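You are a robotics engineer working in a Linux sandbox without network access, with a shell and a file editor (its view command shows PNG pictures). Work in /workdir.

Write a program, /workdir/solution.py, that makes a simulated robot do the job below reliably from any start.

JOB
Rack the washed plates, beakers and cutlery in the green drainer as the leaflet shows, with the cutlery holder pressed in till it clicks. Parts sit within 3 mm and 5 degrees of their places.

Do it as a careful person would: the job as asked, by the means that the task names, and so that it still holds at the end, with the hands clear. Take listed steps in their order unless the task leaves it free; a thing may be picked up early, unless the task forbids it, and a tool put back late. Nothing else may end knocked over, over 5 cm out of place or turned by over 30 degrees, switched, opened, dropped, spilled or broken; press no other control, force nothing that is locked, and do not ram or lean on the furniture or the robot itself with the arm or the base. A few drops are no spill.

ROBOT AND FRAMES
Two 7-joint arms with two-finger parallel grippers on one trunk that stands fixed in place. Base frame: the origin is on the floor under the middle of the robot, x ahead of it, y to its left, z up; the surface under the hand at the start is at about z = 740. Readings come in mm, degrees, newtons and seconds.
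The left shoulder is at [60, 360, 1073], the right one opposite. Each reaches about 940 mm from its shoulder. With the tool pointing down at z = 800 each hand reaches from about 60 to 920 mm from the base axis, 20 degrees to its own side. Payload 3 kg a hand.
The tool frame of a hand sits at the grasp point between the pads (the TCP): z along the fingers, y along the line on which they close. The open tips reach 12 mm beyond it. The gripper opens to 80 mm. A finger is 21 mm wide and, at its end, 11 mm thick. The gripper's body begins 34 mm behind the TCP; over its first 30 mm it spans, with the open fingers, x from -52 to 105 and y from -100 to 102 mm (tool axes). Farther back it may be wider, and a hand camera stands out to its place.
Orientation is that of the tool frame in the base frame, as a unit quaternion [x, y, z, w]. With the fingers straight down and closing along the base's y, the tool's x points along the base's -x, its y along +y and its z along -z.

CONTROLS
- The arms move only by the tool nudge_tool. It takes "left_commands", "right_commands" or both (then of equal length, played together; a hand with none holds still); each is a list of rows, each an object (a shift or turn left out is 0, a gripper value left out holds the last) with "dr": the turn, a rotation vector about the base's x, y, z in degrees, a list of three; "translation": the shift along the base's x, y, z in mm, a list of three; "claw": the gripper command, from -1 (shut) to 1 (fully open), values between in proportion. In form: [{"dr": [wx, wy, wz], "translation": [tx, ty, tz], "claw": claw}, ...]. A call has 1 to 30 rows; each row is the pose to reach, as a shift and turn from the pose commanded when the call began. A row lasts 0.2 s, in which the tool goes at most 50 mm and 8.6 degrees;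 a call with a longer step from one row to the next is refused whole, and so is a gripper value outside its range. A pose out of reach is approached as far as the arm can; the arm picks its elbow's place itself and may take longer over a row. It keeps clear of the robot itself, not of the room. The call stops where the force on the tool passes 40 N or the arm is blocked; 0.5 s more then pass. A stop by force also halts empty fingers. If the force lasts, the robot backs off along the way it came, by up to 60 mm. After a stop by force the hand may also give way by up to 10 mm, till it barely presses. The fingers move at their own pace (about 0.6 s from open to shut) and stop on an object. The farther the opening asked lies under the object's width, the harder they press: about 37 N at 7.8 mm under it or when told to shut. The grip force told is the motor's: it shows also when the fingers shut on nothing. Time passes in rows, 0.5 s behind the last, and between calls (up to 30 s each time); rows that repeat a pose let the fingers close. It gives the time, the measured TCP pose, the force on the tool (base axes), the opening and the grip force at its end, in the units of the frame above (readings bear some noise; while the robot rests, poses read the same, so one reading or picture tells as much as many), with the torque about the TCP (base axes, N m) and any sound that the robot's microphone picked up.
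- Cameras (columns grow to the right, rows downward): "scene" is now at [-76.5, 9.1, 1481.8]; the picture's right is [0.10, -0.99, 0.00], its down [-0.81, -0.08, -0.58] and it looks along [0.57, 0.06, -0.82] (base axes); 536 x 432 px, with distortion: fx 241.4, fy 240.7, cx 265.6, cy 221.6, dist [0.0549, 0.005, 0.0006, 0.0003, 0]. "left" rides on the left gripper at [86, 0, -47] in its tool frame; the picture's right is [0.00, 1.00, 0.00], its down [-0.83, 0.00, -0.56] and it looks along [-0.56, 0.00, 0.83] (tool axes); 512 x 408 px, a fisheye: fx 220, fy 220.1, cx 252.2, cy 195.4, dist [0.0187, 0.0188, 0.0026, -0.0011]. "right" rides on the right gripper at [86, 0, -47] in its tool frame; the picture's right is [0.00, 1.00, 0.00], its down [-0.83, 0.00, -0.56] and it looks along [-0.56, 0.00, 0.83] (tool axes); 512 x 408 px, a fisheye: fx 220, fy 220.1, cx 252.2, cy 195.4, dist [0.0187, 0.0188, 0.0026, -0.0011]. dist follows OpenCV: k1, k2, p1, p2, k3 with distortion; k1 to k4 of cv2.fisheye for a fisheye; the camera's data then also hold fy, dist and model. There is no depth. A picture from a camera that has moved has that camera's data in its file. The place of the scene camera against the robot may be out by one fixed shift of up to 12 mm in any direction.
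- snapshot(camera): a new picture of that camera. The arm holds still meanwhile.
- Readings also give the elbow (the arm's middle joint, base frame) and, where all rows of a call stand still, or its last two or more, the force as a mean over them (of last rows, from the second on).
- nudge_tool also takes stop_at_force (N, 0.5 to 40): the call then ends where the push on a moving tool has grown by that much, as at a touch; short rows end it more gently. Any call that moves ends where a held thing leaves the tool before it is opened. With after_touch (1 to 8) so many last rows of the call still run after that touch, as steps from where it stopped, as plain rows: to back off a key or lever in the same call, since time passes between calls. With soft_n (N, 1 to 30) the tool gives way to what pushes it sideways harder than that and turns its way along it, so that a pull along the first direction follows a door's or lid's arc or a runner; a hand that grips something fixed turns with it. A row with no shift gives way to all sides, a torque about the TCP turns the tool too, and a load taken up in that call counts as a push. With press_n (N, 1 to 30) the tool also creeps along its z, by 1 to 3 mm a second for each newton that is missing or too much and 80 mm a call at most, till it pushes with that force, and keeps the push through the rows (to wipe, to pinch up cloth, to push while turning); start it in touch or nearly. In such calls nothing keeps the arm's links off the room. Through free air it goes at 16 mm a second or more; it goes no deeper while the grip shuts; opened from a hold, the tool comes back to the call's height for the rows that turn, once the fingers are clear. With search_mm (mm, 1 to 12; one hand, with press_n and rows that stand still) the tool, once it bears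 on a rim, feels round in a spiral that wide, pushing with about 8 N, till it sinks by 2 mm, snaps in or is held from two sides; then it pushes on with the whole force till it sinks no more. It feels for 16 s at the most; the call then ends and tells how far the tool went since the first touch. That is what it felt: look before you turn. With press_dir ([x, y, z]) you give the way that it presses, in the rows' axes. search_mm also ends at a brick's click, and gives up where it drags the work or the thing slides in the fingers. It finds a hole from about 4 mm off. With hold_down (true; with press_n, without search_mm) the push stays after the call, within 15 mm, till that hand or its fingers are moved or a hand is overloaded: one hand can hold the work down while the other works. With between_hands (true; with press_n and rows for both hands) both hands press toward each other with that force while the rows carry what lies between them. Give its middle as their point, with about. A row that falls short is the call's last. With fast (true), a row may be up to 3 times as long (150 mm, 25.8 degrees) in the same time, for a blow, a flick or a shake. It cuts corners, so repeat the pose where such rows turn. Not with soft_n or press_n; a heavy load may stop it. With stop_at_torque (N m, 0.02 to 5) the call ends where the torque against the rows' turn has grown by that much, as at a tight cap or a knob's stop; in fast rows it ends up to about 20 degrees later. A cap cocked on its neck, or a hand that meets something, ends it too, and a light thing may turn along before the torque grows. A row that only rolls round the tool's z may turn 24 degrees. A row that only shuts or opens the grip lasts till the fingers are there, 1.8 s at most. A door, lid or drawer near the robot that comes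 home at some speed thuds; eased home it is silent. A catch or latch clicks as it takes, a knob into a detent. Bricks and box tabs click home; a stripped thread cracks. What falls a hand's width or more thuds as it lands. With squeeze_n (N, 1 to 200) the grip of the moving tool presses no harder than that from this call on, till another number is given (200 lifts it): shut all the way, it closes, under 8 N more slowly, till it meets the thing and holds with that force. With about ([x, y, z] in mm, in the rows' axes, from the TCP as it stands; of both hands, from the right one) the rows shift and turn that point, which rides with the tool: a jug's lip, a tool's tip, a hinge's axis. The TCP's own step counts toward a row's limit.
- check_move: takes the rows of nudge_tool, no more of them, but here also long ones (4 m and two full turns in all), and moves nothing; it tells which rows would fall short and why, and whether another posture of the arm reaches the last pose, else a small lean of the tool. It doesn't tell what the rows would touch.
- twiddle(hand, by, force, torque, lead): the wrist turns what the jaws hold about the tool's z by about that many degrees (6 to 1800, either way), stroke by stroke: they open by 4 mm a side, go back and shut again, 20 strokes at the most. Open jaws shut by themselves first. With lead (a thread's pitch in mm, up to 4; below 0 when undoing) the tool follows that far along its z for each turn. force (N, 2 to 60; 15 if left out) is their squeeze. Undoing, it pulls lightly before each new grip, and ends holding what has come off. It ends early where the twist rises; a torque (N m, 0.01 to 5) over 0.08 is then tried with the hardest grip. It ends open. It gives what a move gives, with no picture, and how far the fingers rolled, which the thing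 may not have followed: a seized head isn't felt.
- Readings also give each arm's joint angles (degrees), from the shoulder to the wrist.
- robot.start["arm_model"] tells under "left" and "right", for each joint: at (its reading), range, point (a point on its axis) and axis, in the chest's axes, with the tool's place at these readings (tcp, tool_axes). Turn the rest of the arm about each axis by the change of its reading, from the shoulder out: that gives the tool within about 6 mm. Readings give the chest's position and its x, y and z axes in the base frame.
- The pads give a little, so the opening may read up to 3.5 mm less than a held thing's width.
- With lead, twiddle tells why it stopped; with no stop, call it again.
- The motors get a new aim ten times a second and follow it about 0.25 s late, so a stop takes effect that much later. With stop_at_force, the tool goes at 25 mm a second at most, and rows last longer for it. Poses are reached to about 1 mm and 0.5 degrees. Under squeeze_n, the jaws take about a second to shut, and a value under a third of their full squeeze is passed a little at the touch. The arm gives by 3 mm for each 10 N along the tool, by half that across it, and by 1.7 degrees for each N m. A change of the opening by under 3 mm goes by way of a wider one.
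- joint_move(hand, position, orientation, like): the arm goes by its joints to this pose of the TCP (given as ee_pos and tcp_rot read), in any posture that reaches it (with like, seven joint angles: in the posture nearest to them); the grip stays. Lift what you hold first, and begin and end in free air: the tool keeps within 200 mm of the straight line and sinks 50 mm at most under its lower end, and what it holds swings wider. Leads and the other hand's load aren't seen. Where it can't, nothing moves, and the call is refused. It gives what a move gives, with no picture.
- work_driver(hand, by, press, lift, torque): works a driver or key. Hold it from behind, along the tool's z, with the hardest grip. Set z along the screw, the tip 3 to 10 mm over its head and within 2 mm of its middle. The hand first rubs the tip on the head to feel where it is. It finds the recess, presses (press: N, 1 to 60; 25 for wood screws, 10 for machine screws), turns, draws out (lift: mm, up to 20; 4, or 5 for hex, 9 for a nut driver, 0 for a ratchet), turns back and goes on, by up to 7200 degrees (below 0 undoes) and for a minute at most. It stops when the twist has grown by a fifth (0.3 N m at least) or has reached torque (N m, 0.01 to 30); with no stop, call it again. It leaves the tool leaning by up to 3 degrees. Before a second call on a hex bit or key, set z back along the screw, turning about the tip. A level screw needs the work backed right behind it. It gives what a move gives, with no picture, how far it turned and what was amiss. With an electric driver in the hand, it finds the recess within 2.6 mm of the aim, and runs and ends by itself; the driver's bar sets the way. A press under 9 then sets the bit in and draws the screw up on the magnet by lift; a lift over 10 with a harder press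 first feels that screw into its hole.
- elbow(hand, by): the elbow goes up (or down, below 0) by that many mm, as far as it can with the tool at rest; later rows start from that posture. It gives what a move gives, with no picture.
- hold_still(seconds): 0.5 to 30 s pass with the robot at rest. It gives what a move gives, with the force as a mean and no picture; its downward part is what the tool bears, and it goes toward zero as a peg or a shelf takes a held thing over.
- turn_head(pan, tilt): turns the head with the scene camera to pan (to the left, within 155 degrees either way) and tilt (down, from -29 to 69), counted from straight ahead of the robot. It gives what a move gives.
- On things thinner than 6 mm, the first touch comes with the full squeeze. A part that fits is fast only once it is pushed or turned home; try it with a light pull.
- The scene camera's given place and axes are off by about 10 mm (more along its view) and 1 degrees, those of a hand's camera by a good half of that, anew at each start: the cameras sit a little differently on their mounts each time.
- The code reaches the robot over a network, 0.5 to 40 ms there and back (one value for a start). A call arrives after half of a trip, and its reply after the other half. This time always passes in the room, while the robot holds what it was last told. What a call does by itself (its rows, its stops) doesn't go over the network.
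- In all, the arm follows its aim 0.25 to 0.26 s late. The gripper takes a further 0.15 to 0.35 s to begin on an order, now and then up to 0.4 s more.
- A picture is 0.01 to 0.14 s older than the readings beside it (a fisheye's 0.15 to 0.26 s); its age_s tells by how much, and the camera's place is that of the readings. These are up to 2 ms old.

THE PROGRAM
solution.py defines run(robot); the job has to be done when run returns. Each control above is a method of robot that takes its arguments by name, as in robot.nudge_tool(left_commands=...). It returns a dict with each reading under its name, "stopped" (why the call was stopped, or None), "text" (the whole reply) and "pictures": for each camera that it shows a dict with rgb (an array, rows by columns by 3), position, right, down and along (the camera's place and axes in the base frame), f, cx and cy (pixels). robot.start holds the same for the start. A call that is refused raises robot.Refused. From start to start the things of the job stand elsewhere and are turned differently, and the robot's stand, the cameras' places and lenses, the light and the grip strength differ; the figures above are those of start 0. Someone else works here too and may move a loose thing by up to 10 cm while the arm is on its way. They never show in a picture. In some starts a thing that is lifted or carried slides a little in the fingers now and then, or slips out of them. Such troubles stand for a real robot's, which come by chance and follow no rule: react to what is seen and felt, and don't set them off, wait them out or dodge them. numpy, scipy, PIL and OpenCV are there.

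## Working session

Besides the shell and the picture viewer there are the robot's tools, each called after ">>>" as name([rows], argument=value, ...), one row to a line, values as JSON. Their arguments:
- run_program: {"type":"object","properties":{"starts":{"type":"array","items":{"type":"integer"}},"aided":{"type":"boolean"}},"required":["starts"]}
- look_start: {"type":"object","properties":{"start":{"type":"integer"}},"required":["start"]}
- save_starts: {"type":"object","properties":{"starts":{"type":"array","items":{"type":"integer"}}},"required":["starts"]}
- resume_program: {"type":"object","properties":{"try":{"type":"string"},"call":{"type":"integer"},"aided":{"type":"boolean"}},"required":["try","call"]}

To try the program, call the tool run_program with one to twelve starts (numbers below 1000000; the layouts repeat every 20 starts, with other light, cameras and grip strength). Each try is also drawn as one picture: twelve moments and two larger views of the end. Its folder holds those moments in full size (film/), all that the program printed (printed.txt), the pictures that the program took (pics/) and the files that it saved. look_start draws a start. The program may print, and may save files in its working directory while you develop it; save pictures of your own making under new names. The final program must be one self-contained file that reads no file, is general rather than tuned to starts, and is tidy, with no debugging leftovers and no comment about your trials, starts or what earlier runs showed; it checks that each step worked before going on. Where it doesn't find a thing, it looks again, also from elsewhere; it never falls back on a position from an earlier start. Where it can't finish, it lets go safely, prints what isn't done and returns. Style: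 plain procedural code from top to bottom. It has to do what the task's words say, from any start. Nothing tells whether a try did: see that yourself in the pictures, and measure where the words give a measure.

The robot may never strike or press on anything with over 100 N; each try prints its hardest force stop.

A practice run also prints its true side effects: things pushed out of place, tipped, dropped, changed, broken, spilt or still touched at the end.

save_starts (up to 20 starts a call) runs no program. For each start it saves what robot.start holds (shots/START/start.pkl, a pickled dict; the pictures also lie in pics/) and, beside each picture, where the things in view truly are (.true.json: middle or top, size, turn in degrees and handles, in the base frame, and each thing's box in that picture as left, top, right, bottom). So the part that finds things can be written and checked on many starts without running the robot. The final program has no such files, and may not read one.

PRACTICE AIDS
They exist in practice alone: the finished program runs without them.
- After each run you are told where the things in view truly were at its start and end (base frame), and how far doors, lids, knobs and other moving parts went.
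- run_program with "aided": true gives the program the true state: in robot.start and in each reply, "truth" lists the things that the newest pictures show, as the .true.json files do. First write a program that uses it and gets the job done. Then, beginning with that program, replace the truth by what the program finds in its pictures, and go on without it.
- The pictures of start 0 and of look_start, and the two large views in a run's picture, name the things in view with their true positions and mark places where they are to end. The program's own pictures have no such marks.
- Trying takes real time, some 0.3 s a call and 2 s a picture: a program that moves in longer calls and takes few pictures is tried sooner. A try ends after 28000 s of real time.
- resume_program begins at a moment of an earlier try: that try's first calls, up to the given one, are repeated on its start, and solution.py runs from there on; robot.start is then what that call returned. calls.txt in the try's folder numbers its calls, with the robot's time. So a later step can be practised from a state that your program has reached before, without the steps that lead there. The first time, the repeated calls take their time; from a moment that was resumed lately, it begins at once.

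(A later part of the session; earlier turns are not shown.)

>>> run_program(starts=[113,117,118,105,100,119,111,108], aided=true)

```text
start 113: the program ran to its end; ended at 619 s after 326 calls; force stops 0; side effects: none; picture: runs/024_start113/film.png
truly, at the start (base frame, mm): small plate middle [415.0, 345.0, 763.0], turned -90.0 degrees; small plate middle [641.0, 571.0, 763.0], turned -109.0 degrees; small plate middle [595.0, 345.0, 763.0], turned -90.0 degrees; small plate middle [401.0, 607.0, 763.0], turned 150.0 degrees; beaker middle [675.0, -220.0, 791.0], turned -142.0 degrees; beaker middle [572.0, -240.0, 791.0], turned 1.0 degrees; beaker middle [675.0, -68.0, 791.0], turned -113.0 degrees; rice spoon middle [490.0, -205.0, 755.0], turned 27.0 degrees; rice spoon middle [433.0, -205.0, 755.0], turned 27.0 degrees; small ladle middle [370.0, -223.0, 761.0], turned 101.0 degrees; cutlery holder middle [454.0, -417.0, 757.0], turned 69.0 degrees; long draining board middle [505.0, 140.0, 754.0], turned -90.0 degrees; dish drainer middle [505.0, 75.0, 794.0], turned -90.0 degrees; drainer leaflet middle [843.0, 152.0, 873.0], turned -85.0 degrees
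truly, at the end (base frame, mm): small plate middle [505.0, 143.0, 846.0], turned -176.0 degrees; small plate middle [505.0, 177.0, 844.0], turned -174.0 degrees; small plate middle [505.0, 211.0, 846.0], turned -176.0 degrees; small plate middle [505.0, 109.0, 846.0], turned 168.0 degrees; beaker middle [431.0, 24.0, 811.0], turned -70.0 degrees; beaker middle [508.0, 25.0, 811.0], turned 74.0 degrees; beaker middle [582.0, 25.0, 811.0], turned -50.0 degrees; rice spoon middle [385.0, -126.0, 755.0], turned -99.0 degrees; rice spoon middle [549.0, -74.0, 850.0], turned -89.0 degrees; small ladle middle [505.0, -83.0, 866.0], turned -90.0 degrees; cutlery holder middle [505.0, -57.0, 808.0], turned 90.0 degrees
real 858 racked 11

start 117: the program ran to its end; ended at 639 s after 325 calls; force stops 0; side effects: none; picture: runs/024_start117/film.png
truly, at the start (base frame, mm): small plate middle [403.0, 283.0, 763.0], turned -179.0 degrees; small plate middle [595.0, 475.0, 763.0], turned -90.0 degrees; small plate middle [595.0, 295.0, 763.0], turned -90.0 degrees; small plate middle [399.0, 510.0, 763.0], turned 25.0 degrees; beaker middle [705.0, -37.0, 787.0], turned -134.0 degrees; beaker middle [641.0, -386.0, 791.0], turned 22.0 degrees; beaker middle [733.0, -154.0, 766.0], turned -91.0 degrees; rice spoon middle [490.0, -255.0, 755.0], turned 26.0 degrees; rice spoon middle [433.0, -255.0, 755.0], turned 26.0 degrees; small ladle middle [370.0, -273.0, 761.0], turned 100.0 degrees; cutlery holder middle [484.0, -465.0, 757.0], turned 68.0 degrees; long draining board middle [505.0, 90.0, 754.0], turned -90.0 degrees; dish drainer middle [505.0, 25.0, 794.0], turned -90.0 degrees; drainer leaflet middle [866.0, 95.0, 873.0], turned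 -93.0 degrees
truly, at the end (base frame, mm): small plate middle [505.0, 93.0, 844.0], turned 3.0 degrees; small plate middle [505.0, 127.0, 845.0], turned -164.0 degrees; small plate middle [505.0, 161.0, 846.0], turned -176.0 degrees; small plate middle [505.0, 59.0, 846.0], turned 0.0 degrees; beaker middle [431.0, -25.0, 811.0], turned -45.0 degrees; beaker middle [507.0, -26.0, 811.0], turned 113.0 degrees; beaker middle [582.0, -24.0, 811.0], turned -50.0 degrees; rice spoon middle [460.0, -123.0, 850.0], turned -98.0 degrees; rice spoon middle [549.0, -123.0, 850.0], turned -90.0 degrees; small ladle middle [505.0, -132.0, 866.0], turned -90.0 degrees; cutlery holder middle [506.0, -107.0, 808.0], turned -90.0 degrees
real 869 racked 11

start 118: the program crashed; ended at 400 s after 336 calls; force stops 0; side effects: drain beaker2 is still touched; picture: runs/024_start118/film.png
truly, at the start (base frame, mm): small plate middle [365.0, 345.0, 763.0], turned -90.0 degrees; small plate middle [545.0, 525.0, 763.0], turned -90.0 degrees; small plate middle [602.0, 353.0, 763.0], turned -91.0 degrees; small plate middle [365.0, 525.0, 763.0], turned -90.0 degrees; beaker middle [585.0, -403.0, 781.0], turned 131.0 degrees; beaker middle [686.0, -232.0, 781.0], turned 52.0 degrees; beaker middle [678.0, 58.0, 787.0], turned -106.0 degrees; rice spoon middle [440.0, -205.0, 755.0], turned 27.0 degrees; rice spoon middle [383.0, -205.0, 755.0], turned 27.0 degrees; small ladle middle [320.0, -223.0, 761.0], turned 101.0 degrees; cutlery holder middle [565.0, -288.0, 788.0], turned -130.0 degrees; drainer leaflet middle [793.0, 85.0, 873.0], turned -89.0 degrees; long draining board middle [455.0, 140.0, 754.0], turned -90.0 degrees; dish drainer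 middle [455.0, 75.0, 794.0], turned -90.0 degrees
truly, at the end (base frame, mm): small plate middle [455.0, 143.0, 845.0], turned -6.0 degrees; small plate middle [455.0, 177.0, 844.0], turned 6.0 degrees; small plate middle [455.0, 211.0, 845.0], turned -6.0 degrees; small plate middle [455.0, 109.0, 844.0], turned -179.0 degrees; beaker middle [585.0, -403.0, 781.0], turned 131.0 degrees; beaker middle [686.0, -232.0, 781.0], turned 52.0 degrees; beaker middle [642.0, 32.0, 1066.0], turned 155.0 degrees; rice spoon middle [440.0, -205.0, 755.0], turned 27.0 degrees; rice spoon middle [383.0, -205.0, 755.0], turned 27.0 degrees; small ladle middle [320.0, -223.0, 761.0], turned 100.0 degrees; cutlery holder middle [565.0, -288.0, 788.0], turned -130.0 degrees; drainer leaflet middle [793.0, 85.0, 873.0], turned -89.0 degrees; dish drainer middle [455.0, 75.0, 794.0], turned -90.0 degrees; long draining board middle [455.0, 140.0, 754.0], turned -90.0 degrees
real 566 racked 4
Traceback (most recent call last):
  File "solution.py", line 247, in call
    reply = getattr(robot, control)(**arguments)
Refused: row 1 steps farther than a row can; nothing moved

During handling of the above exception, another exception occurred:

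Traceback (most recent call last):
  File "solution.py", line 1726, in run
    _run(robot)
    ~~~~^^^^^^^
  File "solution.py", line 1677, in run
    park(hand)
    ~~~~^^^^^^
  File "solution.py", line 427, in park
    travel(hand, rest_pose(hand))
    ~~~~~~^^^^^^^^^^^^^^^^^^^^^^^
  File "solution.py", line 410, in travel
    follow(hand, [keep_out(hand, T) for T in way] + [goal], opening=opening, rest=2)
    ~~~~~~^^^^^^^^^^^^^^^^^^^^^^^^^^^^^^^^^^^^^^^^^^^^^^^^^^^^^^^^^^^^^^^^^^^^^^^^^^
  File "solution.py", line 343, in follow
    why = send(hand, [{"translation": s[:3], "dr": s[3:], **claw} for s in steps], **options)
  File "solution.py", line 324, in send
    reply = call("nudge_tool", **{hand + "_commands": rows}, **options)
  File "solution.py", line 1694, in call
    r = _call(control, **a)
  File "solution.py", line 249, in call
    raise RuntimeError(f"{control} was refused: {refusal}")
RuntimeError: nudge_tool was refused: row 1 steps farther than a row can; nothing moved

start 105: the program ran to its end; ended at 684 s after 348 calls; force stops 0; side effects: none; picture: runs/024_start105/film.png
truly, at the start (base frame, mm): small plate middle [345.0, 206.0, 763.0], turned -14.0 degrees; small plate middle [587.0, 368.0, 763.0], turned -172.0 degrees; small plate middle [545.0, 195.0, 763.0], turned -90.0 degrees; small plate middle [327.0, 409.0, 763.0], turned 94.0 degrees; beaker middle [675.0, -88.0, 775.0], turned 99.0 degrees; beaker middle [508.0, -321.0, 791.0], turned 102.0 degrees; beaker middle [681.0, -388.0, 781.0], turned 23.0 degrees; rice spoon middle [440.0, -355.0, 755.0], turned 27.0 degrees; rice spoon middle [383.0, -355.0, 755.0], turned 27.0 degrees; small ladle middle [320.0, -373.0, 761.0], turned 100.0 degrees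; cutlery holder middle [520.0, -471.0, 788.0], turned -13.0 degrees; dish drainer middle [455.0, -75.0, 794.0], turned -90.0 degrees; long draining board middle [455.0, -10.0, 754.0], turned -90.0 degrees
truly, at the end (base frame, mm): small plate middle [455.0, -7.0, 844.0], turned 1.0 degrees; small plate middle [455.0, 27.0, 845.0], turned -179.0 degrees; small plate middle [455.0, 61.0, 844.0], turned -5.0 degrees; small plate middle [455.0, -41.0, 846.0], turned -178.0 degrees; beaker middle [383.0, -125.0, 811.0], turned -97.0 degrees; beaker middle [457.0, -125.0, 811.0], turned 171.0 degrees; beaker middle [532.0, -125.0, 811.0], turned 118.0 degrees; rice spoon middle [409.0, -222.0, 850.0], turned -95.0 degrees; rice spoon middle [501.0, -223.0, 850.0], turned -87.0 degrees; small ladle middle [456.0, -232.0, 866.0], turned -91.0 degrees; cutlery holder middle [457.0, -207.0, 808.0], turned -90.0 degrees; steaming rack middle [372.0, 984.0, 791.0], turned -90.0 degrees
real 934 racked 11

start 100: the program crashed; ended at 343 s after 404 calls; force stops 0; side effects: none; picture: runs/024_start100/film.png
truly, at the start (base frame, mm): small plate middle [315.0, 295.0, 763.0], turned -90.0 degrees; small plate middle [561.0, 502.0, 763.0], turned 109.0 degrees; small plate middle [495.0, 295.0, 763.0], turned -90.0 degrees; small plate middle [322.0, 549.0, 763.0], turned -2.0 degrees; beaker middle [358.0, -415.0, 787.0], turned 136.0 degrees; beaker middle [615.0, -359.0, 781.0], turned 126.0 degrees; beaker middle [581.0, -156.0, 791.0], turned 21.0 degrees; rice spoon middle [390.0, -255.0, 755.0], turned 27.0 degrees; rice spoon middle [333.0, -255.0, 755.0], turned 27.0 degrees; small ladle middle [270.0, -273.0, 761.0], turned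 101.0 degrees; cutlery holder middle [465.0, -240.0, 788.0], turned -179.0 degrees; drainer leaflet middle [761.0, 165.0, 873.0], turned -86.0 degrees; dish drainer middle [405.0, 25.0, 794.0], turned -90.0 degrees; long draining board middle [405.0, 90.0, 754.0], turned -90.0 degrees
truly, at the end (base frame, mm): small plate middle [360.0, 275.0, 763.0], turned -90.0 degrees; small plate middle [405.0, 127.0, 846.0], turned 131.0 degrees; small plate middle [405.0, 161.0, 844.0], turned -19.0 degrees; small plate middle [322.0, 549.0, 763.0], turned -2.0 degrees; beaker middle [358.0, -416.0, 787.0], turned 136.0 degrees; beaker middle [615.0, -359.0, 781.0], turned 126.0 degrees; beaker middle [581.0, -156.0, 791.0], turned 21.0 degrees; rice spoon middle [390.0, -255.0, 755.0], turned 27.0 degrees; rice spoon middle [333.0, -255.0, 755.0], turned 27.0 degrees; small ladle middle [270.0, -273.0, 761.0], turned 100.0 degrees; cutlery holder middle [465.0, -240.0, 788.0], turned -179.0 degrees
real 438 racked 2
Traceback (most recent call last):
  File "solution.py", line 247, in call
    reply = getattr(robot, control)(**arguments)
Refused: row 1 steps farther than a row can; nothing moved

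During handling of the above exception, another exception occurred:

Traceback (most recent call last):
  File "solution.py", line 1726, in run
    _run(robot)
    ~~~~^^^^^^^
  File "solution.py", line 1677, in run
    park(hand)
    ~~~~^^^^^^
  File "solution.py", line 427, in park
    travel(hand, rest_pose(hand))
    ~~~~~~^^^^^^^^^^^^^^^^^^^^^^^
  File "solution.py", line 410, in travel
    follow(hand, [keep_out(hand, T) for T in way] + [goal], opening=opening, rest=2)
    ~~~~~~^^^^^^^^^^^^^^^^^^^^^^^^^^^^^^^^^^^^^^^^^^^^^^^^^^^^^^^^^^^^^^^^^^^^^^^^^^
  File "solution.py", line 343, in follow
    why = send(hand, [{"translation": s[:3], "dr": s[3:], **claw} for s in steps], **options)
  File "solution.py", line 324, in send
    reply = call("nudge_tool", **{hand + "_commands": rows}, **options)
  File "solution.py", line 1694, in call
    r = _call(control, **a)
  File "solution.py", line 249, in call
    raise RuntimeError(f"{control} was refused: {refusal}")
RuntimeError: nudge_tool was refused: row 1 steps farther than a row can; nothing moved

start 119: the program ran to its end; ended at 787 s after 405 calls; force stops 1, the hardest at 40 N; side effects: none; picture: runs/024_start119/film.png
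truly, at the start (base frame, mm): small plate middle [270.0, 330.0, 763.0], turned -148.0 degrees; small plate middle [537.0, 562.0, 763.0], turned 114.0 degrees; small plate middle [523.0, 305.0, 763.0], turned -82.0 degrees; small plate middle [281.0, 539.0, 763.0], turned -95.0 degrees; beaker middle [465.0, -437.0, 781.0], turned -61.0 degrees; beaker middle [641.0, -342.0, 765.0], turned 120.0 degrees; beaker middle [583.0, 78.0, 791.0], turned -90.0 degrees; rice spoon middle [390.0, -255.0, 755.0], turned 26.0 degrees; rice spoon middle [333.0, -255.0, 755.0], turned 26.0 degrees; small ladle middle [270.0, -273.0, 761.0], turned 101.0 degrees; cutlery holder middle [461.0, -305.0, 788.0], turned 4.0 degrees; drainer leaflet middle [749.0, 27.0, 873.0], turned -87.0 degrees; long draining board middle [405.0, 90.0, 754.0], turned -90.0 degrees; dish drainer middle [405.0, 25.0, 794.0], turned -90.0 degrees
truly, at the end (base frame, mm): small plate middle [405.0, 93.0, 844.0], turned -174.0 degrees; small plate middle [405.0, 127.0, 846.0], turned 127.0 degrees; small plate middle [405.0, 161.0, 844.0], turned -160.0 degrees; small plate middle [405.0, 59.0, 844.0], turned -177.0 degrees; beaker middle [331.0, -25.0, 811.0], turned -15.0 degrees; beaker middle [408.0, -24.0, 811.0], turned -156.0 degrees; beaker middle [482.0, -27.0, 811.0], turned -150.0 degrees; rice spoon middle [361.0, -124.0, 850.0], turned -92.0 degrees; rice spoon middle [453.0, -123.0, 850.0], turned -82.0 degrees; small ladle middle [270.0, -273.0, 761.0], turned 100.0 degrees; cutlery holder middle [405.0, -108.0, 808.0], turned -90.0 degrees
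real 1023 racked 10

start 111: the program ran to its end; ended at 610 s after 340 calls; force stops 0; side effects: none; picture: runs/024_start111/film.png
truly, at the start (base frame, mm): small plate middle [383.0, 304.0, 763.0], turned -95.0 degrees; small plate middle [590.0, 512.0, 763.0], turned -178.0 degrees; small plate middle [647.0, 319.0, 763.0], turned 177.0 degrees; small plate middle [379.0, 531.0, 763.0], turned 48.0 degrees; beaker middle [729.0, -379.0, 781.0], turned 69.0 degrees; beaker middle [597.0, -418.0, 787.0], turned 130.0 degrees; beaker middle [515.0, -415.0, 787.0], turned -95.0 degrees; rice spoon middle [490.0, -255.0, 755.0], turned 26.0 degrees; rice spoon middle [433.0, -255.0, 755.0], turned 26.0 degrees; small ladle middle [370.0, -273.0, 761.0], turned 100.0 degrees; cutlery holder middle [701.0, -223.0, 786.0], turned 129.0 degrees; dish drainer middle [505.0, 25.0, 794.0], turned -90.0 degrees; long draining board middle [505.0, 90.0, 754.0], turned -90.0 degrees; drainer leaflet middle [854.0, 118.0, 873.0], turned -86.0 degrees
truly, at the end (base frame, mm): small plate middle [505.0, 93.0, 846.0], turned 177.0 degrees; small plate middle [505.0, 127.0, 844.0], turned 179.0 degrees; small plate middle [505.0, 161.0, 845.0], turned -178.0 degrees; small plate middle [505.0, 59.0, 846.0], turned 1.0 degrees; beaker middle [431.0, -26.0, 811.0], turned 157.0 degrees; beaker middle [504.0, -25.0, 811.0], turned -74.0 degrees; beaker middle [579.0, -24.0, 811.0], turned -91.0 degrees; rice spoon middle [466.0, -155.0, 780.0], turned 90.0 degrees; rice spoon middle [550.0, -159.0, 777.0], turned 90.0 degrees; small ladle middle [507.0, -201.0, 771.0], turned 90.0 degrees; cutlery holder middle [754.0, -259.0, 761.0], turned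 11.0 degrees
real 805 racked 10

start 108: the program ran to its end; ended at 555 s after 273 calls; force stops 0; side effects: none; picture: runs/024_start108/film.png
truly, at the start (base frame, mm): small plate middle [315.0, 395.0, 763.0], turned -90.0 degrees; small plate middle [511.0, 660.0, 763.0], turned 104.0 degrees; small plate middle [536.0, 429.0, 763.0], turned 94.0 degrees; small plate middle [315.0, 575.0, 763.0], turned -90.0 degrees; beaker middle [512.0, -117.0, 791.0], turned 82.0 degrees; beaker middle [618.0, -115.0, 781.0], turned 4.0 degrees; beaker middle [444.0, -276.0, 791.0], turned 89.0 degrees; rice spoon middle [390.0, -155.0, 755.0], turned 26.0 degrees; rice spoon middle [333.0, -155.0, 755.0], turned 26.0 degrees; small ladle middle [270.0, -173.0, 761.0], turned 100.0 degrees; cutlery holder middle [587.0, -344.0, 778.0], turned 86.0 degrees; drainer leaflet middle [748.0, 198.0, 873.0], turned -85.0 degrees; dish drainer middle [405.0, 125.0, 794.0], turned -90.0 degrees; long draining board middle [405.0, 190.0, 754.0], turned -90.0 degrees
truly, at the end (base frame, mm): small plate middle [405.0, 193.0, 845.0], turned -6.0 degrees; small plate middle [405.0, 227.0, 846.0], turned 10.0 degrees; small plate middle [405.0, 261.0, 846.0], turned 5.0 degrees; small plate middle [405.0, 159.0, 845.0], turned -179.0 degrees; beaker middle [331.0, 75.0, 811.0], turned 143.0 degrees; beaker middle [407.0, 76.0, 811.0], turned 66.0 degrees; beaker middle [481.0, 76.0, 811.0], turned 167.0 degrees; rice spoon middle [362.0, -28.0, 850.0], turned -92.0 degrees; rice spoon middle [448.0, -28.0, 850.0], turned -90.0 degrees; small ladle middle [405.0, -38.0, 865.0], turned -91.0 degrees; cutlery holder middle [405.0, -9.0, 808.0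], turned 90.0 degrees
real 767 racked 11
```

```bash
cd /workdir; ls; ls dev runs; wc src/*; cat build.sh
```

```text
build.sh
dev
pics
runs
shots
solution.py
src
start0
dev:
c1.py
c2.py
c3.py
c4.py
c5.py
c6.py
calib0.py
calib1.py
calib2.py
cam.py
d1.py
e2.py
e3.py
e4.py
e5.py
e6.py
e7.py
ed.py
ev.py
ev1.py
hook.py
last.sh
lg.py
lib0.py
m1.py
mkresume.py
off.py
p2.py
plantest.py
show.py
sol_020.py
src_023
sum.py
sv.py
t1.py
t2.py
t3.py
t4.py
t5.py
t6.py
t7.py
t8.py
t9.py
v
x0.npy
x1.npy
x1.py
x2.py

runs:
002_start1
003_start0
004_start0
005_start0
006_start0
007_start0
008_start0
009_start0
010_start0
011_start0
012_start0
013_start0
014_start0
015_start33
015_start38
016_start0
017_start0
018_start0
019_start21
019_start23
020_start23
021_start23
022_start100
022_start102
022_start105
022_start106
022_start113
022_start117
022_start118
022_start119
023_start119
023_start23
024_start100
024_start105
024_start108
024_start111
024_start113
024_start117
024_start118
024_start119
   76   290  2068 src/a_base.py
  159  1076  7527 src/b_shapes.py
  212  1106  8801 src/c_motion.py
  191  1103  8425 src/d_camera.py
  132   859  6780 src/e_drainer.py
  145   988  7577 src/f_parts.py
  167  1058  8292 src/g_cutlery.py
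  102   529  4249 src/h_find.py
  216  1409 10215 src/i_plan.py
  277  1344 11264 src/j_skills.py
 1677  9762 75198 total
#!/bin/bash
cd /workdir; cat src/*.py "$@" > solution.py
```

```bash
cd /workdir; cat src/a_base.py src/b_shapes.py src/c_motion.py
```

```text
"""Racks the plates, beakers and cutlery in the green drainer, as its leaflet shows.

Lengths are in mm, angles in degrees. A pose is a 4 x 4 matrix in the base frame.
A step that goes wrong raises RuntimeError; the part is then found afresh and tried again.
"""
from functools import cache
from itertools import islice, product, tee

import cv2
import numpy as np
from scipy.fft import fft2, ifft2
from scipy.linalg import inv
from scipy.ndimage import gaussian_filter1d, map_coordinates, maximum_filter
from scipy.optimize import least_squares
from scipy.spatial import ConvexHull
from scipy.spatial.transform import Rotation

STATE = {}  # the robot, its latest readings and what is known of the scene


# ---------------------------------------------------------------- poses

X, Y, Z = np.eye(3)


def unit(v):
    return v / (np.linalg.norm(v, axis=-1, keepdims=True) + 1e-12)


def shift(*v):
    T = np.eye(4)
    T[:3, 3] = np.hstack(v)
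    return T


def turn(axis, degrees=1.0):
    T = np.eye(4)
    T[:3, :3] = Rotation.from_rotvec(np.multiply(axis, degrees), degrees=True).as_matrix()
    return T


def frame(origin, z, x):
    """The pose at origin with that z axis and its x axis as near to x as can be."""
    z = unit(z)
    y = unit(np.cross(z, x))
    T = shift(origin)
    T[:3, :3] = np.column_stack([np.cross(y, z), y, z])
    return T


def apply(T, points):
    return np.asarray(points) @ T[:3, :3].T + T[:3, 3]


def moved(T, step):
    """T shifted by step[:3] and turned about its own origin by step[3:], in base axes."""
    return shift(T[:3, 3] + step[:3]) @ turn(step[3:]) @ shift(-T[:3, 3]) @ T


def difference(A, B):
    """The step that takes pose A to pose B."""
    spin = Rotation.from_matrix(B[:3, :3] @ A[:3, :3].T).as_rotvec(degrees=True)
    return np.r_[B[:3, 3] - A[:3, 3], spin]


def angle(a, b):
    return np.degrees(np.arccos(np.clip(unit(a) @ unit(b), -1, 1)))


def bearing(v):
    return np.degrees(np.arctan2(v[1], v[0]))


def near_to(degrees, middle):
    return middle + (degrees - middle + 180) % 360 - 180


# ---------------------------------------------------------------- shapes

def line(a, b, spacing=5):
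    count = int(np.ceil(np.linalg.norm(np.subtract(b, a)) / spacing)) + 1
    return np.linspace(a, b, count)


def ring(radius, height, count):
    a = np.arange(count) * 2 * np.pi / count
    return np.column_stack([radius * np.cos(a), radius * np.sin(a), np.full(count, height)])


def lathe(profile, count):
    """Points on the surface that a (radius, height) profile sweeps round the z axis."""
    section = np.vstack([line(a, b, 7) for a, b in zip(profile, profile[1:])])
    return np.vstack([ring(r, z, count) for r, z in np.unique(section, axis=0)])


def sheet(a, b, c, spacing=8):
    """Points on the parallelogram with corner a and its neighbours b and c."""
    return (line(a, b, spacing)[:, None] + line(a, c, spacing) - a).reshape(-1, 3)


def cutlery_outlines(length, bowl_length, bowl_width, _):
    """Round the handle, which rises along z from the origin, and round the rim of the bowl."""
    side = line([3.3, 0, length - bowl_length - 4], [4.2, 0, 0], 4)
    rim = ring(1, 0, 40)[:, [0, 2, 1]] * [bowl_width / 2, 0, bowl_length / 2]
    return np.vstack([side, side[::-1] * [-1, 1, 1]]), rim + (length - bowl_length / 2) * Z


def cutlery_pieces(kind):
    """The handle, and the bowl with its hollow toward +y."""
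    length, bowl_length, bowl_width, depth = CUTLERY[kind]
    dome = lathe(ring(1, 0, 28)[:8, :2], 32)[:, [0, 2, 1]] * [bowl_width / 2, -depth, bowl_length / 2]
    handle = np.vstack([OUTLINES[kind][0] + side * Y for side in (0, -2)])
    return [handle, dome + (length - bowl_length / 2) * Z]


def holder_pieces():
    cup = lathe([(11, -31.5), (16.7, 36.8), (16, 37.5)], 32)
    base = np.vstack([sheet([-64, -17, z], [64, -17, z], [-64, 17, z]) for z in (-37.5, -32)])
    web = np.vstack([sheet([-44, y, -32], [44, y, -32], [-44, y, 17.5]) for y in (-1.5, 1.5)])
    return [cup + x * X for x in CUPS] + [base, web]


def hull(points):
    return points[ConvexHull(points).vertices]


def drainer_shape():
    corners = [(-120, -165, 38), (120, -165, 38), (120, 165, 38), (-120, 165, 38)]
    rim = [sheet(a, b, np.multiply(a, [1, 1, 0])) for a, b in zip(corners, corners[1:] + corners)]
    floor = sheet([-120, -165, 20], [120, -165, 20], [-120, 165, 20], 12)
    dividers = [sheet([-72, y, 20], [72, y, 20], [-72, y, 88]) for y in DIVIDERS]
    pegs = [lathe([(24, 20), (6, 80)], 12) + [x, PEG_ROW, 0] for x in (-73, 0, 73)]
    rests = [line([-92, -225, 7], [5, -225, 7]), line([-157, -226, 19], [-113, -226, 19])]
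    return np.vstack(rim + [floor] + dividers + pegs + rests)


def leaflet_shape():
    """A leaning card and its prop; the origin is the middle of the card's foot."""
    return np.vstack([sheet([x, -214, 0], [x, 214, 0], [134, -214, 265], 9) for x in (0, 193)])


# The drainer's frame lies under its middle, on the board, with the plate slots toward +y.
DIVIDERS = 151.7 - 34.4 * np.arange(5)
PEG_ROW, SOCKET_ROW, FLOOR, BOARD_THICKNESS = -50, -132, 20, 10
CUPS = (44.5, 0, -44.5)
# The board, the drainer's floor and the two cutlery rests: middle, half sizes and height.
LEVELS = [(0, 65, 180, 485, 0), (0, 0, 115, 160, FLOOR), (-43.5, -225, 49, 4, 8),
          (-135, -226, 22, 4, 19)]

# Plates have z toward the hollow, beakers toward the closed end, the holder toward the mouths.
CUTLERY = {"spoon": (150, 47, 33, 10), "ladle": (185, 48, 48, 21)}
OUTLINES = {kind: cutlery_outlines(*sizes) for kind, sizes in CUTLERY.items()}
PIECES = {
    "plate": [lathe([(0, -13), (42, -13), (56, 6)], 64), lathe([(56, 6), (75, 10.5), (75, 12.5)], 64)],
    "beaker": [lathe([(29, -41), (29, -39), (23.4, 39.5), (22, 41), (0, 41)], 40)],
    "holder": holder_pieces(),
    "spoon": cutlery_pieces("spoon"),
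    "ladle": cutlery_pieces("ladle"),
    "drainer": [drainer_shape()],
    "leaflet": [leaflet_shape()],
}
SHAPES = {kind: np.vstack(pieces) for kind, pieces in PIECES.items()}
HULLS = {kind: [hull(piece) for piece in pieces] for kind, pieces in PIECES.items()}

# The leaflet's steps in their order: each part's kind, colour and place in the drainer's frame.
PARTS = {
    "first lime plate": ("plate", "lime", shift(0, 136.2, 95) @ turn(X, 87)),
    "blue plate": ("plate", "blue", shift(0, 101.8, 95) @ turn(X, 87)),
    "second lime plate": ("plate", "lime", shift(0, 67.4, 95) @ turn(X, 87)),
    "pink plate": ("plate", "pink", shift(0, 33.0, 95) @ turn(X, 87)),
    "yellow beaker": ("beaker", "yellow", shift(73, PEG_ROW, FLOOR + 41)),
    "purple beaker": ("beaker", "purple", shift(0, PEG_ROW, FLOOR + 41)),
    "orange beaker": ("beaker", "orange", shift(-73, PEG_ROW, FLOOR + 41)),
    "cutlery holder": ("holder", "teal", shift(0, SOCKET_ROW, FLOOR + 37.5)),
    "far spoon": ("spoon", None, shift(CUPS[0], SOCKET_ROW + 1, FLOOR + 6) @ turn(X, 10.5)),
    "near spoon": ("spoon", None, shift(CUPS[2], SOCKET_ROW + 1, FLOOR + 6) @ turn(X, 10.5)),
    "ladle": ("ladle", None, shift(CUPS[1], SOCKET_ROW + 1, FLOOR + 6) @ turn(X, 10.5)),
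}

DOWN, HALF_TURN = turn(Y, 180), turn(Z, 180)
CAMERA_MOUNT = frame([86, 0, -47], np.array([-0.562, 0, 0.827]), Y)


@cache
def hand_boxes(opening):
    """The hand as boxes in the tool frame, each a pose and half sizes; the fingers come first."""
    finger = [(shift(0, 6, 2.5), (10.5, 6, 9.5)), (shift(0, 12, -8) @ turn(X, 25), (10.5, 6, 16)),
              (shift(0, 19, -27), (10.5, 9, 7))]
    boxes = [(side @ shift(0, opening / 2, 0) @ T, half) for T, half in finger
             for side in (np.eye(4), HALF_TURN)]
    return boxes + [(shift(0, 0, -72), (29, 104, 40)), (shift(-41, 0, -62), (12, 21, 21)),
                    (CAMERA_MOUNT @ shift(0, 4, -20), (16, 15, 15)),
                    (shift(55, 0, -83), (26, 6, 15)), (shift(0, 0, -135), (16, 100, 23)),
                    (shift(0, 0, -186), (44, 44, 74))]


def box_points(boxes):
    """The corners of the boxes, and the middles of their edges and faces."""
    cube = np.mgrid[-1:2, -1:2, -1:2].reshape(3, -1).T
    return np.vstack([apply(T, cube * half) for T, half in boxes])


def box_distance(boxes, points):
    """How far each point lies outside the boxes; below zero inside."""
    gaps = np.array([np.abs(apply(inv(T), points)) - half for T, half in boxes])
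    return (np.linalg.norm(np.maximum(gaps, 0), axis=2) + np.minimum(gaps.max(2), 0)).min(0)


def ground(points):
    """The height of the drainer's floor, the cutlery rests, the board or the table under points."""
    local = apply(inv(STATE["drainer"]), points)
    heights = -BOARD_THICKNESS
    for x, y, half_x, half_y, height in LEVELS:
        over = (np.abs(local[..., 0] - x) < half_x) & (np.abs(local[..., 1] - y) < half_y)
        heights = np.where(over, height, heights)
    return STATE["drainer"][2, 3] + heights


def obstacles(without=None):
    """Points on everything that is known to stand on the table."""
    return np.vstack([np.zeros((0, 3))] + [
        apply(T, SHAPES[kind]) for name, (kind, T) in STATE["things"].items() if name != without])


def clearance(tool, boxes, points):
    """The least gap from the boxes, with the tool at that pose, to the points; 30 at the most."""
    corners = apply(tool, box_points(boxes))
    close = np.all((points > corners.min(0) - 30) & (points < corners.max(0) + 30), axis=1)
    return box_distance(boxes, apply(inv(tool), points[close])).min(initial=30)


def height_over_ground(tool, boxes):
    corners = apply(tool, box_points(boxes))
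    return (corners[:, 2] - ground(corners)).min()


# ---------------------------------------------------------------- motion

SIDE = {"left": 1, "right": -1}
OTHER = {"left": "right", "right": "left"}


def call(control, **arguments):
    """Runs a control of the robot and keeps its readings."""
    robot = STATE["robot"]
    try:
        reply = getattr(robot, control)(**arguments)
    except robot.Refused as refusal:
        raise RuntimeError(f"{control} was refused: {refusal}")
    STATE["readings"].update(reply)
    return reply


def reading(hand, name):
    return np.array(STATE["readings"][f"{hand}_{name}"], float)


def tool_pose(hand):
    T = shift(reading(hand, "ee_pos"))
    T[:3, :3] = Rotation.from_quat(reading(hand, "tcp_rot")).as_matrix()
    return T


def shoulder(hand):
    return np.array(STATE["readings"]["chest position"]) + [60, 360 * SIDE[hand], 0]


def posture(hand, T):
    """With the elbow up: the wrist's place from the shoulder, its bend and the hand's roll."""
    z = T[:3, 2]
    flange = T[:3, 3] - 207 * z - shoulder(hand)
    forearm, ahead = flange * [1, 1, 0], unit(np.cross(z, np.cross(Z, flange)))
    for _ in range(6):
        outward = unit(forearm - z * (forearm @ z))
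        outward -= 2 * min(outward @ ahead, 0) * ahead
        wrist = flange - 88 * outward
        span = np.linalg.norm(wrist)
        sag = np.arccos(np.clip((span ** 2 + 393 ** 2 - 327 ** 2) / (2 * span * 393), -1, 1))
        slope = np.arcsin(wrist[2] / span) - sag - np.radians(12.1)
        forearm = np.cos(slope) * unit(wrist * [1, 1, 0]) + np.sin(slope) * Z
    roll = np.degrees(np.arctan2(np.cross(outward, T[:3, 0]) @ z, -outward @ T[:3, 0]))
    return wrist, angle(forearm, z), near_to(roll, -45 * SIDE[hand])


def comfort(hand, T):
    """How far a tool pose is from the arm's limits, roughly in mm; below zero out of reach."""
    wrist, bend, roll = posture(hand, T)
    span = np.linalg.norm(wrist)
    return min(712 - span, span - 215, wrist[0] - 60, 3 * (140 - bend),
               3 * (156 - abs(roll + 45 * SIDE[hand])))


def to_key(hand, T):
    """A pose as radius and bearing round the shoulder, height, lean and unwound yaw."""
    offset = T[:3, 3] - shoulder(hand)
    lean = unit(np.cross(-Z, T[:3, 2])) * angle(-Z, T[:3, 2])
    wrist, _, roll = posture(hand, T)
    yaw = near_to(bearing((turn(-lean) @ T @ DOWN)[:3, 0]), roll + bearing(wrist))
    return np.r_[np.hypot(*offset[:2]), bearing(offset), T[2, 3], lean[:2], yaw]


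def from_key(hand, key):
    place = apply(turn(Z, key[1]), [key[0], 0, key[2]]) + shoulder(hand) * [1, 1, 0]
    return shift(place) @ turn([key[3], key[4], 0]) @ turn(Z, key[5]) @ DOWN


def swing(hand, start, goal, count=12):
    """Poses from start to goal along an arc round the shoulder."""
    keys = np.linspace(to_key(hand, start), to_key(hand, goal), count)
    return [from_key(hand, key) for key in keys]


def keep_out(hand, T):
    """The pose, pushed outward if it would bring the wrist too close to the shoulder."""
    for _ in range(3):
        wrist = posture(hand, T)[0]
        lack = np.sqrt(max(222 ** 2 - wrist[2] ** 2, 150 ** 2)) - np.hypot(*wrist[:2])
        T = shift(max(lack, 0) * unit(wrist * [1, 1, 0])) @ T
    return T


def send(hand, rows, **options):
    """One call of nudge_tool. Gives the reason why it ended early, if it did."""
    reply = call("nudge_tool", **{hand + "_commands": rows}, **options)
    return reply["stopped"] or "out of reach" * ("out of reach" in reply["text"])


def follow(hand, way, step=40, opening=None, rest=1, **options):
    """Moves through the poses, easing in and out. Tells whether a touch ended the move."""
    way = [tool_pose(hand)] + list(way)
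    legs = np.array([difference(a, b) for a, b in zip(way, way[1:])])
    rows_for = np.maximum(np.linalg.norm(legs[:, :3], axis=1) / step,
                          np.linalg.norm(legs[:, 3:], axis=1) / min(7, step / 3)) + 1e-6
    marks = np.r_[0, np.cumsum(rows_for)]
    count = int(np.ceil(marks[-1])) + (marks[-1] > 1)
    pace = np.minimum(np.minimum(np.arange(count) + 1, count - np.arange(count)), 2)
    progress = np.interp(np.cumsum(pace) / pace.sum() * marks[-1], marks, np.arange(len(way)))
    leg = np.minimum(progress.astype(int), len(legs) - 1)
    poses = [moved(way[i], legs[i] * (p - i)) for i, p in zip(leg, progress)] + [way[-1]] * rest
    claw = {} if opening is None else {"claw": opening / 40 - 1}
    while poses:
        steps = [difference(tool_pose(hand), T).tolist() for T in poses[:30]]
        why = send(hand, [{"translation": s[:3], "dr": s[3:], **claw} for s in steps], **options)
        gaps = [np.linalg.norm(difference(tool_pose(hand), T)) for T in poses[:30]]
        if "as much as was asked" in why:
            return True
        if "left the tool" in why:
            set_opening(hand, 0)
            check_grip(hand)
        elif why and why != "out of reach":
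            raise RuntimeError(why)
        poses = poses[np.argmin(gaps) + 1 if why else 30:]
    if np.linalg.norm(difference(tool_pose(hand), way[-1])) > 10:
        STATE["tangled"].add(hand)
        raise RuntimeError(f"the {hand} hand fell short of its pose")
    return False


def settle(hand, goal):
    """Takes out what a move has left over."""
    for _ in range(4):
        error = difference(tool_pose(hand), goal)
        if np.linalg.norm(error[:3]) < 0.8 and np.linalg.norm(error[3:]) < 0.4:
            return
        follow(hand, [goal])


def set_opening(hand, opening, **options):
    """Moves the fingers alone, and gives the opening that they reach."""
    for _ in range(3):
        if not send(hand, [{"claw": min(opening / 40 - 1, 1.0)}], **options):
            break
    return float(reading(hand, "grip_width"))


def check_grip(hand):
    if reading(hand, "grip_width") < 1.6:
        STATE["held"][hand] = None
        raise RuntimeError("it slipped out of the fingers")


def headroom(hand, poses):
    """For each pose, the gap down to what stands or may stand under the hand and its load."""
    body = box_points(hand_boxes(80))
    load = STATE["held"][hand]
    if load:
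        body = np.vstack([body, apply(load["pose"], SHAPES[PARTS[load["name"]][0]])])
    heights = np.full((200, 240), STATE["drainer"][2, 3] + 85, np.float32)

    def cells(points):
        return tuple(np.clip(points[:, :2] / 10 + [50, 120], 0, [199, 239]).astype(int).T)

    points = obstacles()
    np.maximum.at(heights, cells(points), points[:, 2])
    heights = cv2.dilate(heights, cv2.getStructuringElement(cv2.MORPH_ELLIPSE, (7, 7)))
    swept = [apply(T, body) for T in poses]
    return np.array([(p[:, 2] - heights[cells(p)]).min() for p in swept])


def travel(hand, goal, opening=None):
    """Goes up, across over everything that stands in the way, and down to the goal."""
    if np.linalg.norm(difference(goal, rest_pose(hand))) > 1:
        park(OTHER[hand])
    start = tool_pose(hand)
    across = [keep_out(hand, T) for T in swing(hand, start, goal, 25)]
    needed = np.array([T[2, 3] for T in across]) + np.maximum(25 - headroom(hand, across), 0)
    heights = np.minimum(np.maximum.accumulate(needed), np.maximum.accumulate(needed[::-1])[::-1])
    across = [shift(0, 0, z - T[2, 3]) @ T for z, T in zip(heights, across)]
    way = swing(hand, start, across[0], 5)[1:] + across + swing(hand, across[-1], goal, 5)[:-1]
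    follow(hand, [keep_out(hand, T) for T in way] + [goal], opening=opening, rest=2)
    raise_elbow(hand)


def raise_elbow(hand):
    """Brings back the upright posture that the choice of poses counts on."""
    if abs(reading(hand, "joint angles")[2]) > 40:
        call("elbow", hand=hand, by=300)


def rest_pose(hand):
    return from_key(hand, [400, 40 * SIDE[hand], 1080, 0, 0, 0])


def park(hand):
    """Takes the hand up to its own side, out of the other arm's way."""
    if np.linalg.norm(difference(tool_pose(hand), rest_pose(hand))) > 20:
        travel(hand, rest_pose(hand))


def untangle(hand):
    """Brings an arm that has run into its limits back to its rest posture, high over the table."""
    STATE["tangled"].discard(hand)
    rise = max(1100 - tool_pose(hand)[2, 3], 1)
    send(hand, [{"translation": [0, 0, up]} for up in np.linspace(0, rise, 14)[1:]])
    rest = rest_pose(hand)
    call("joint_move", hand=hand, position=rest[:3, 3].tolist(),
         orientation=Rotation.from_matrix(rest[:3, :3]).as_quat().tolist(),
         like=[-40, -26, 0, 144, 0, 62, -40])


def is_free(hand, tool, opening, points, margin):
    """Whether the hand can take that pose, clear of the points and the ground."""
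    boxes = hand_boxes(opening)
    return (comfort(hand, tool) > 0 and height_over_ground(tool, boxes[:6]) > 0.5
            and height_over_ground(tool, boxes[6:]) > min(margin, 5)
            and clearance(tool, boxes, points) > margin)
```

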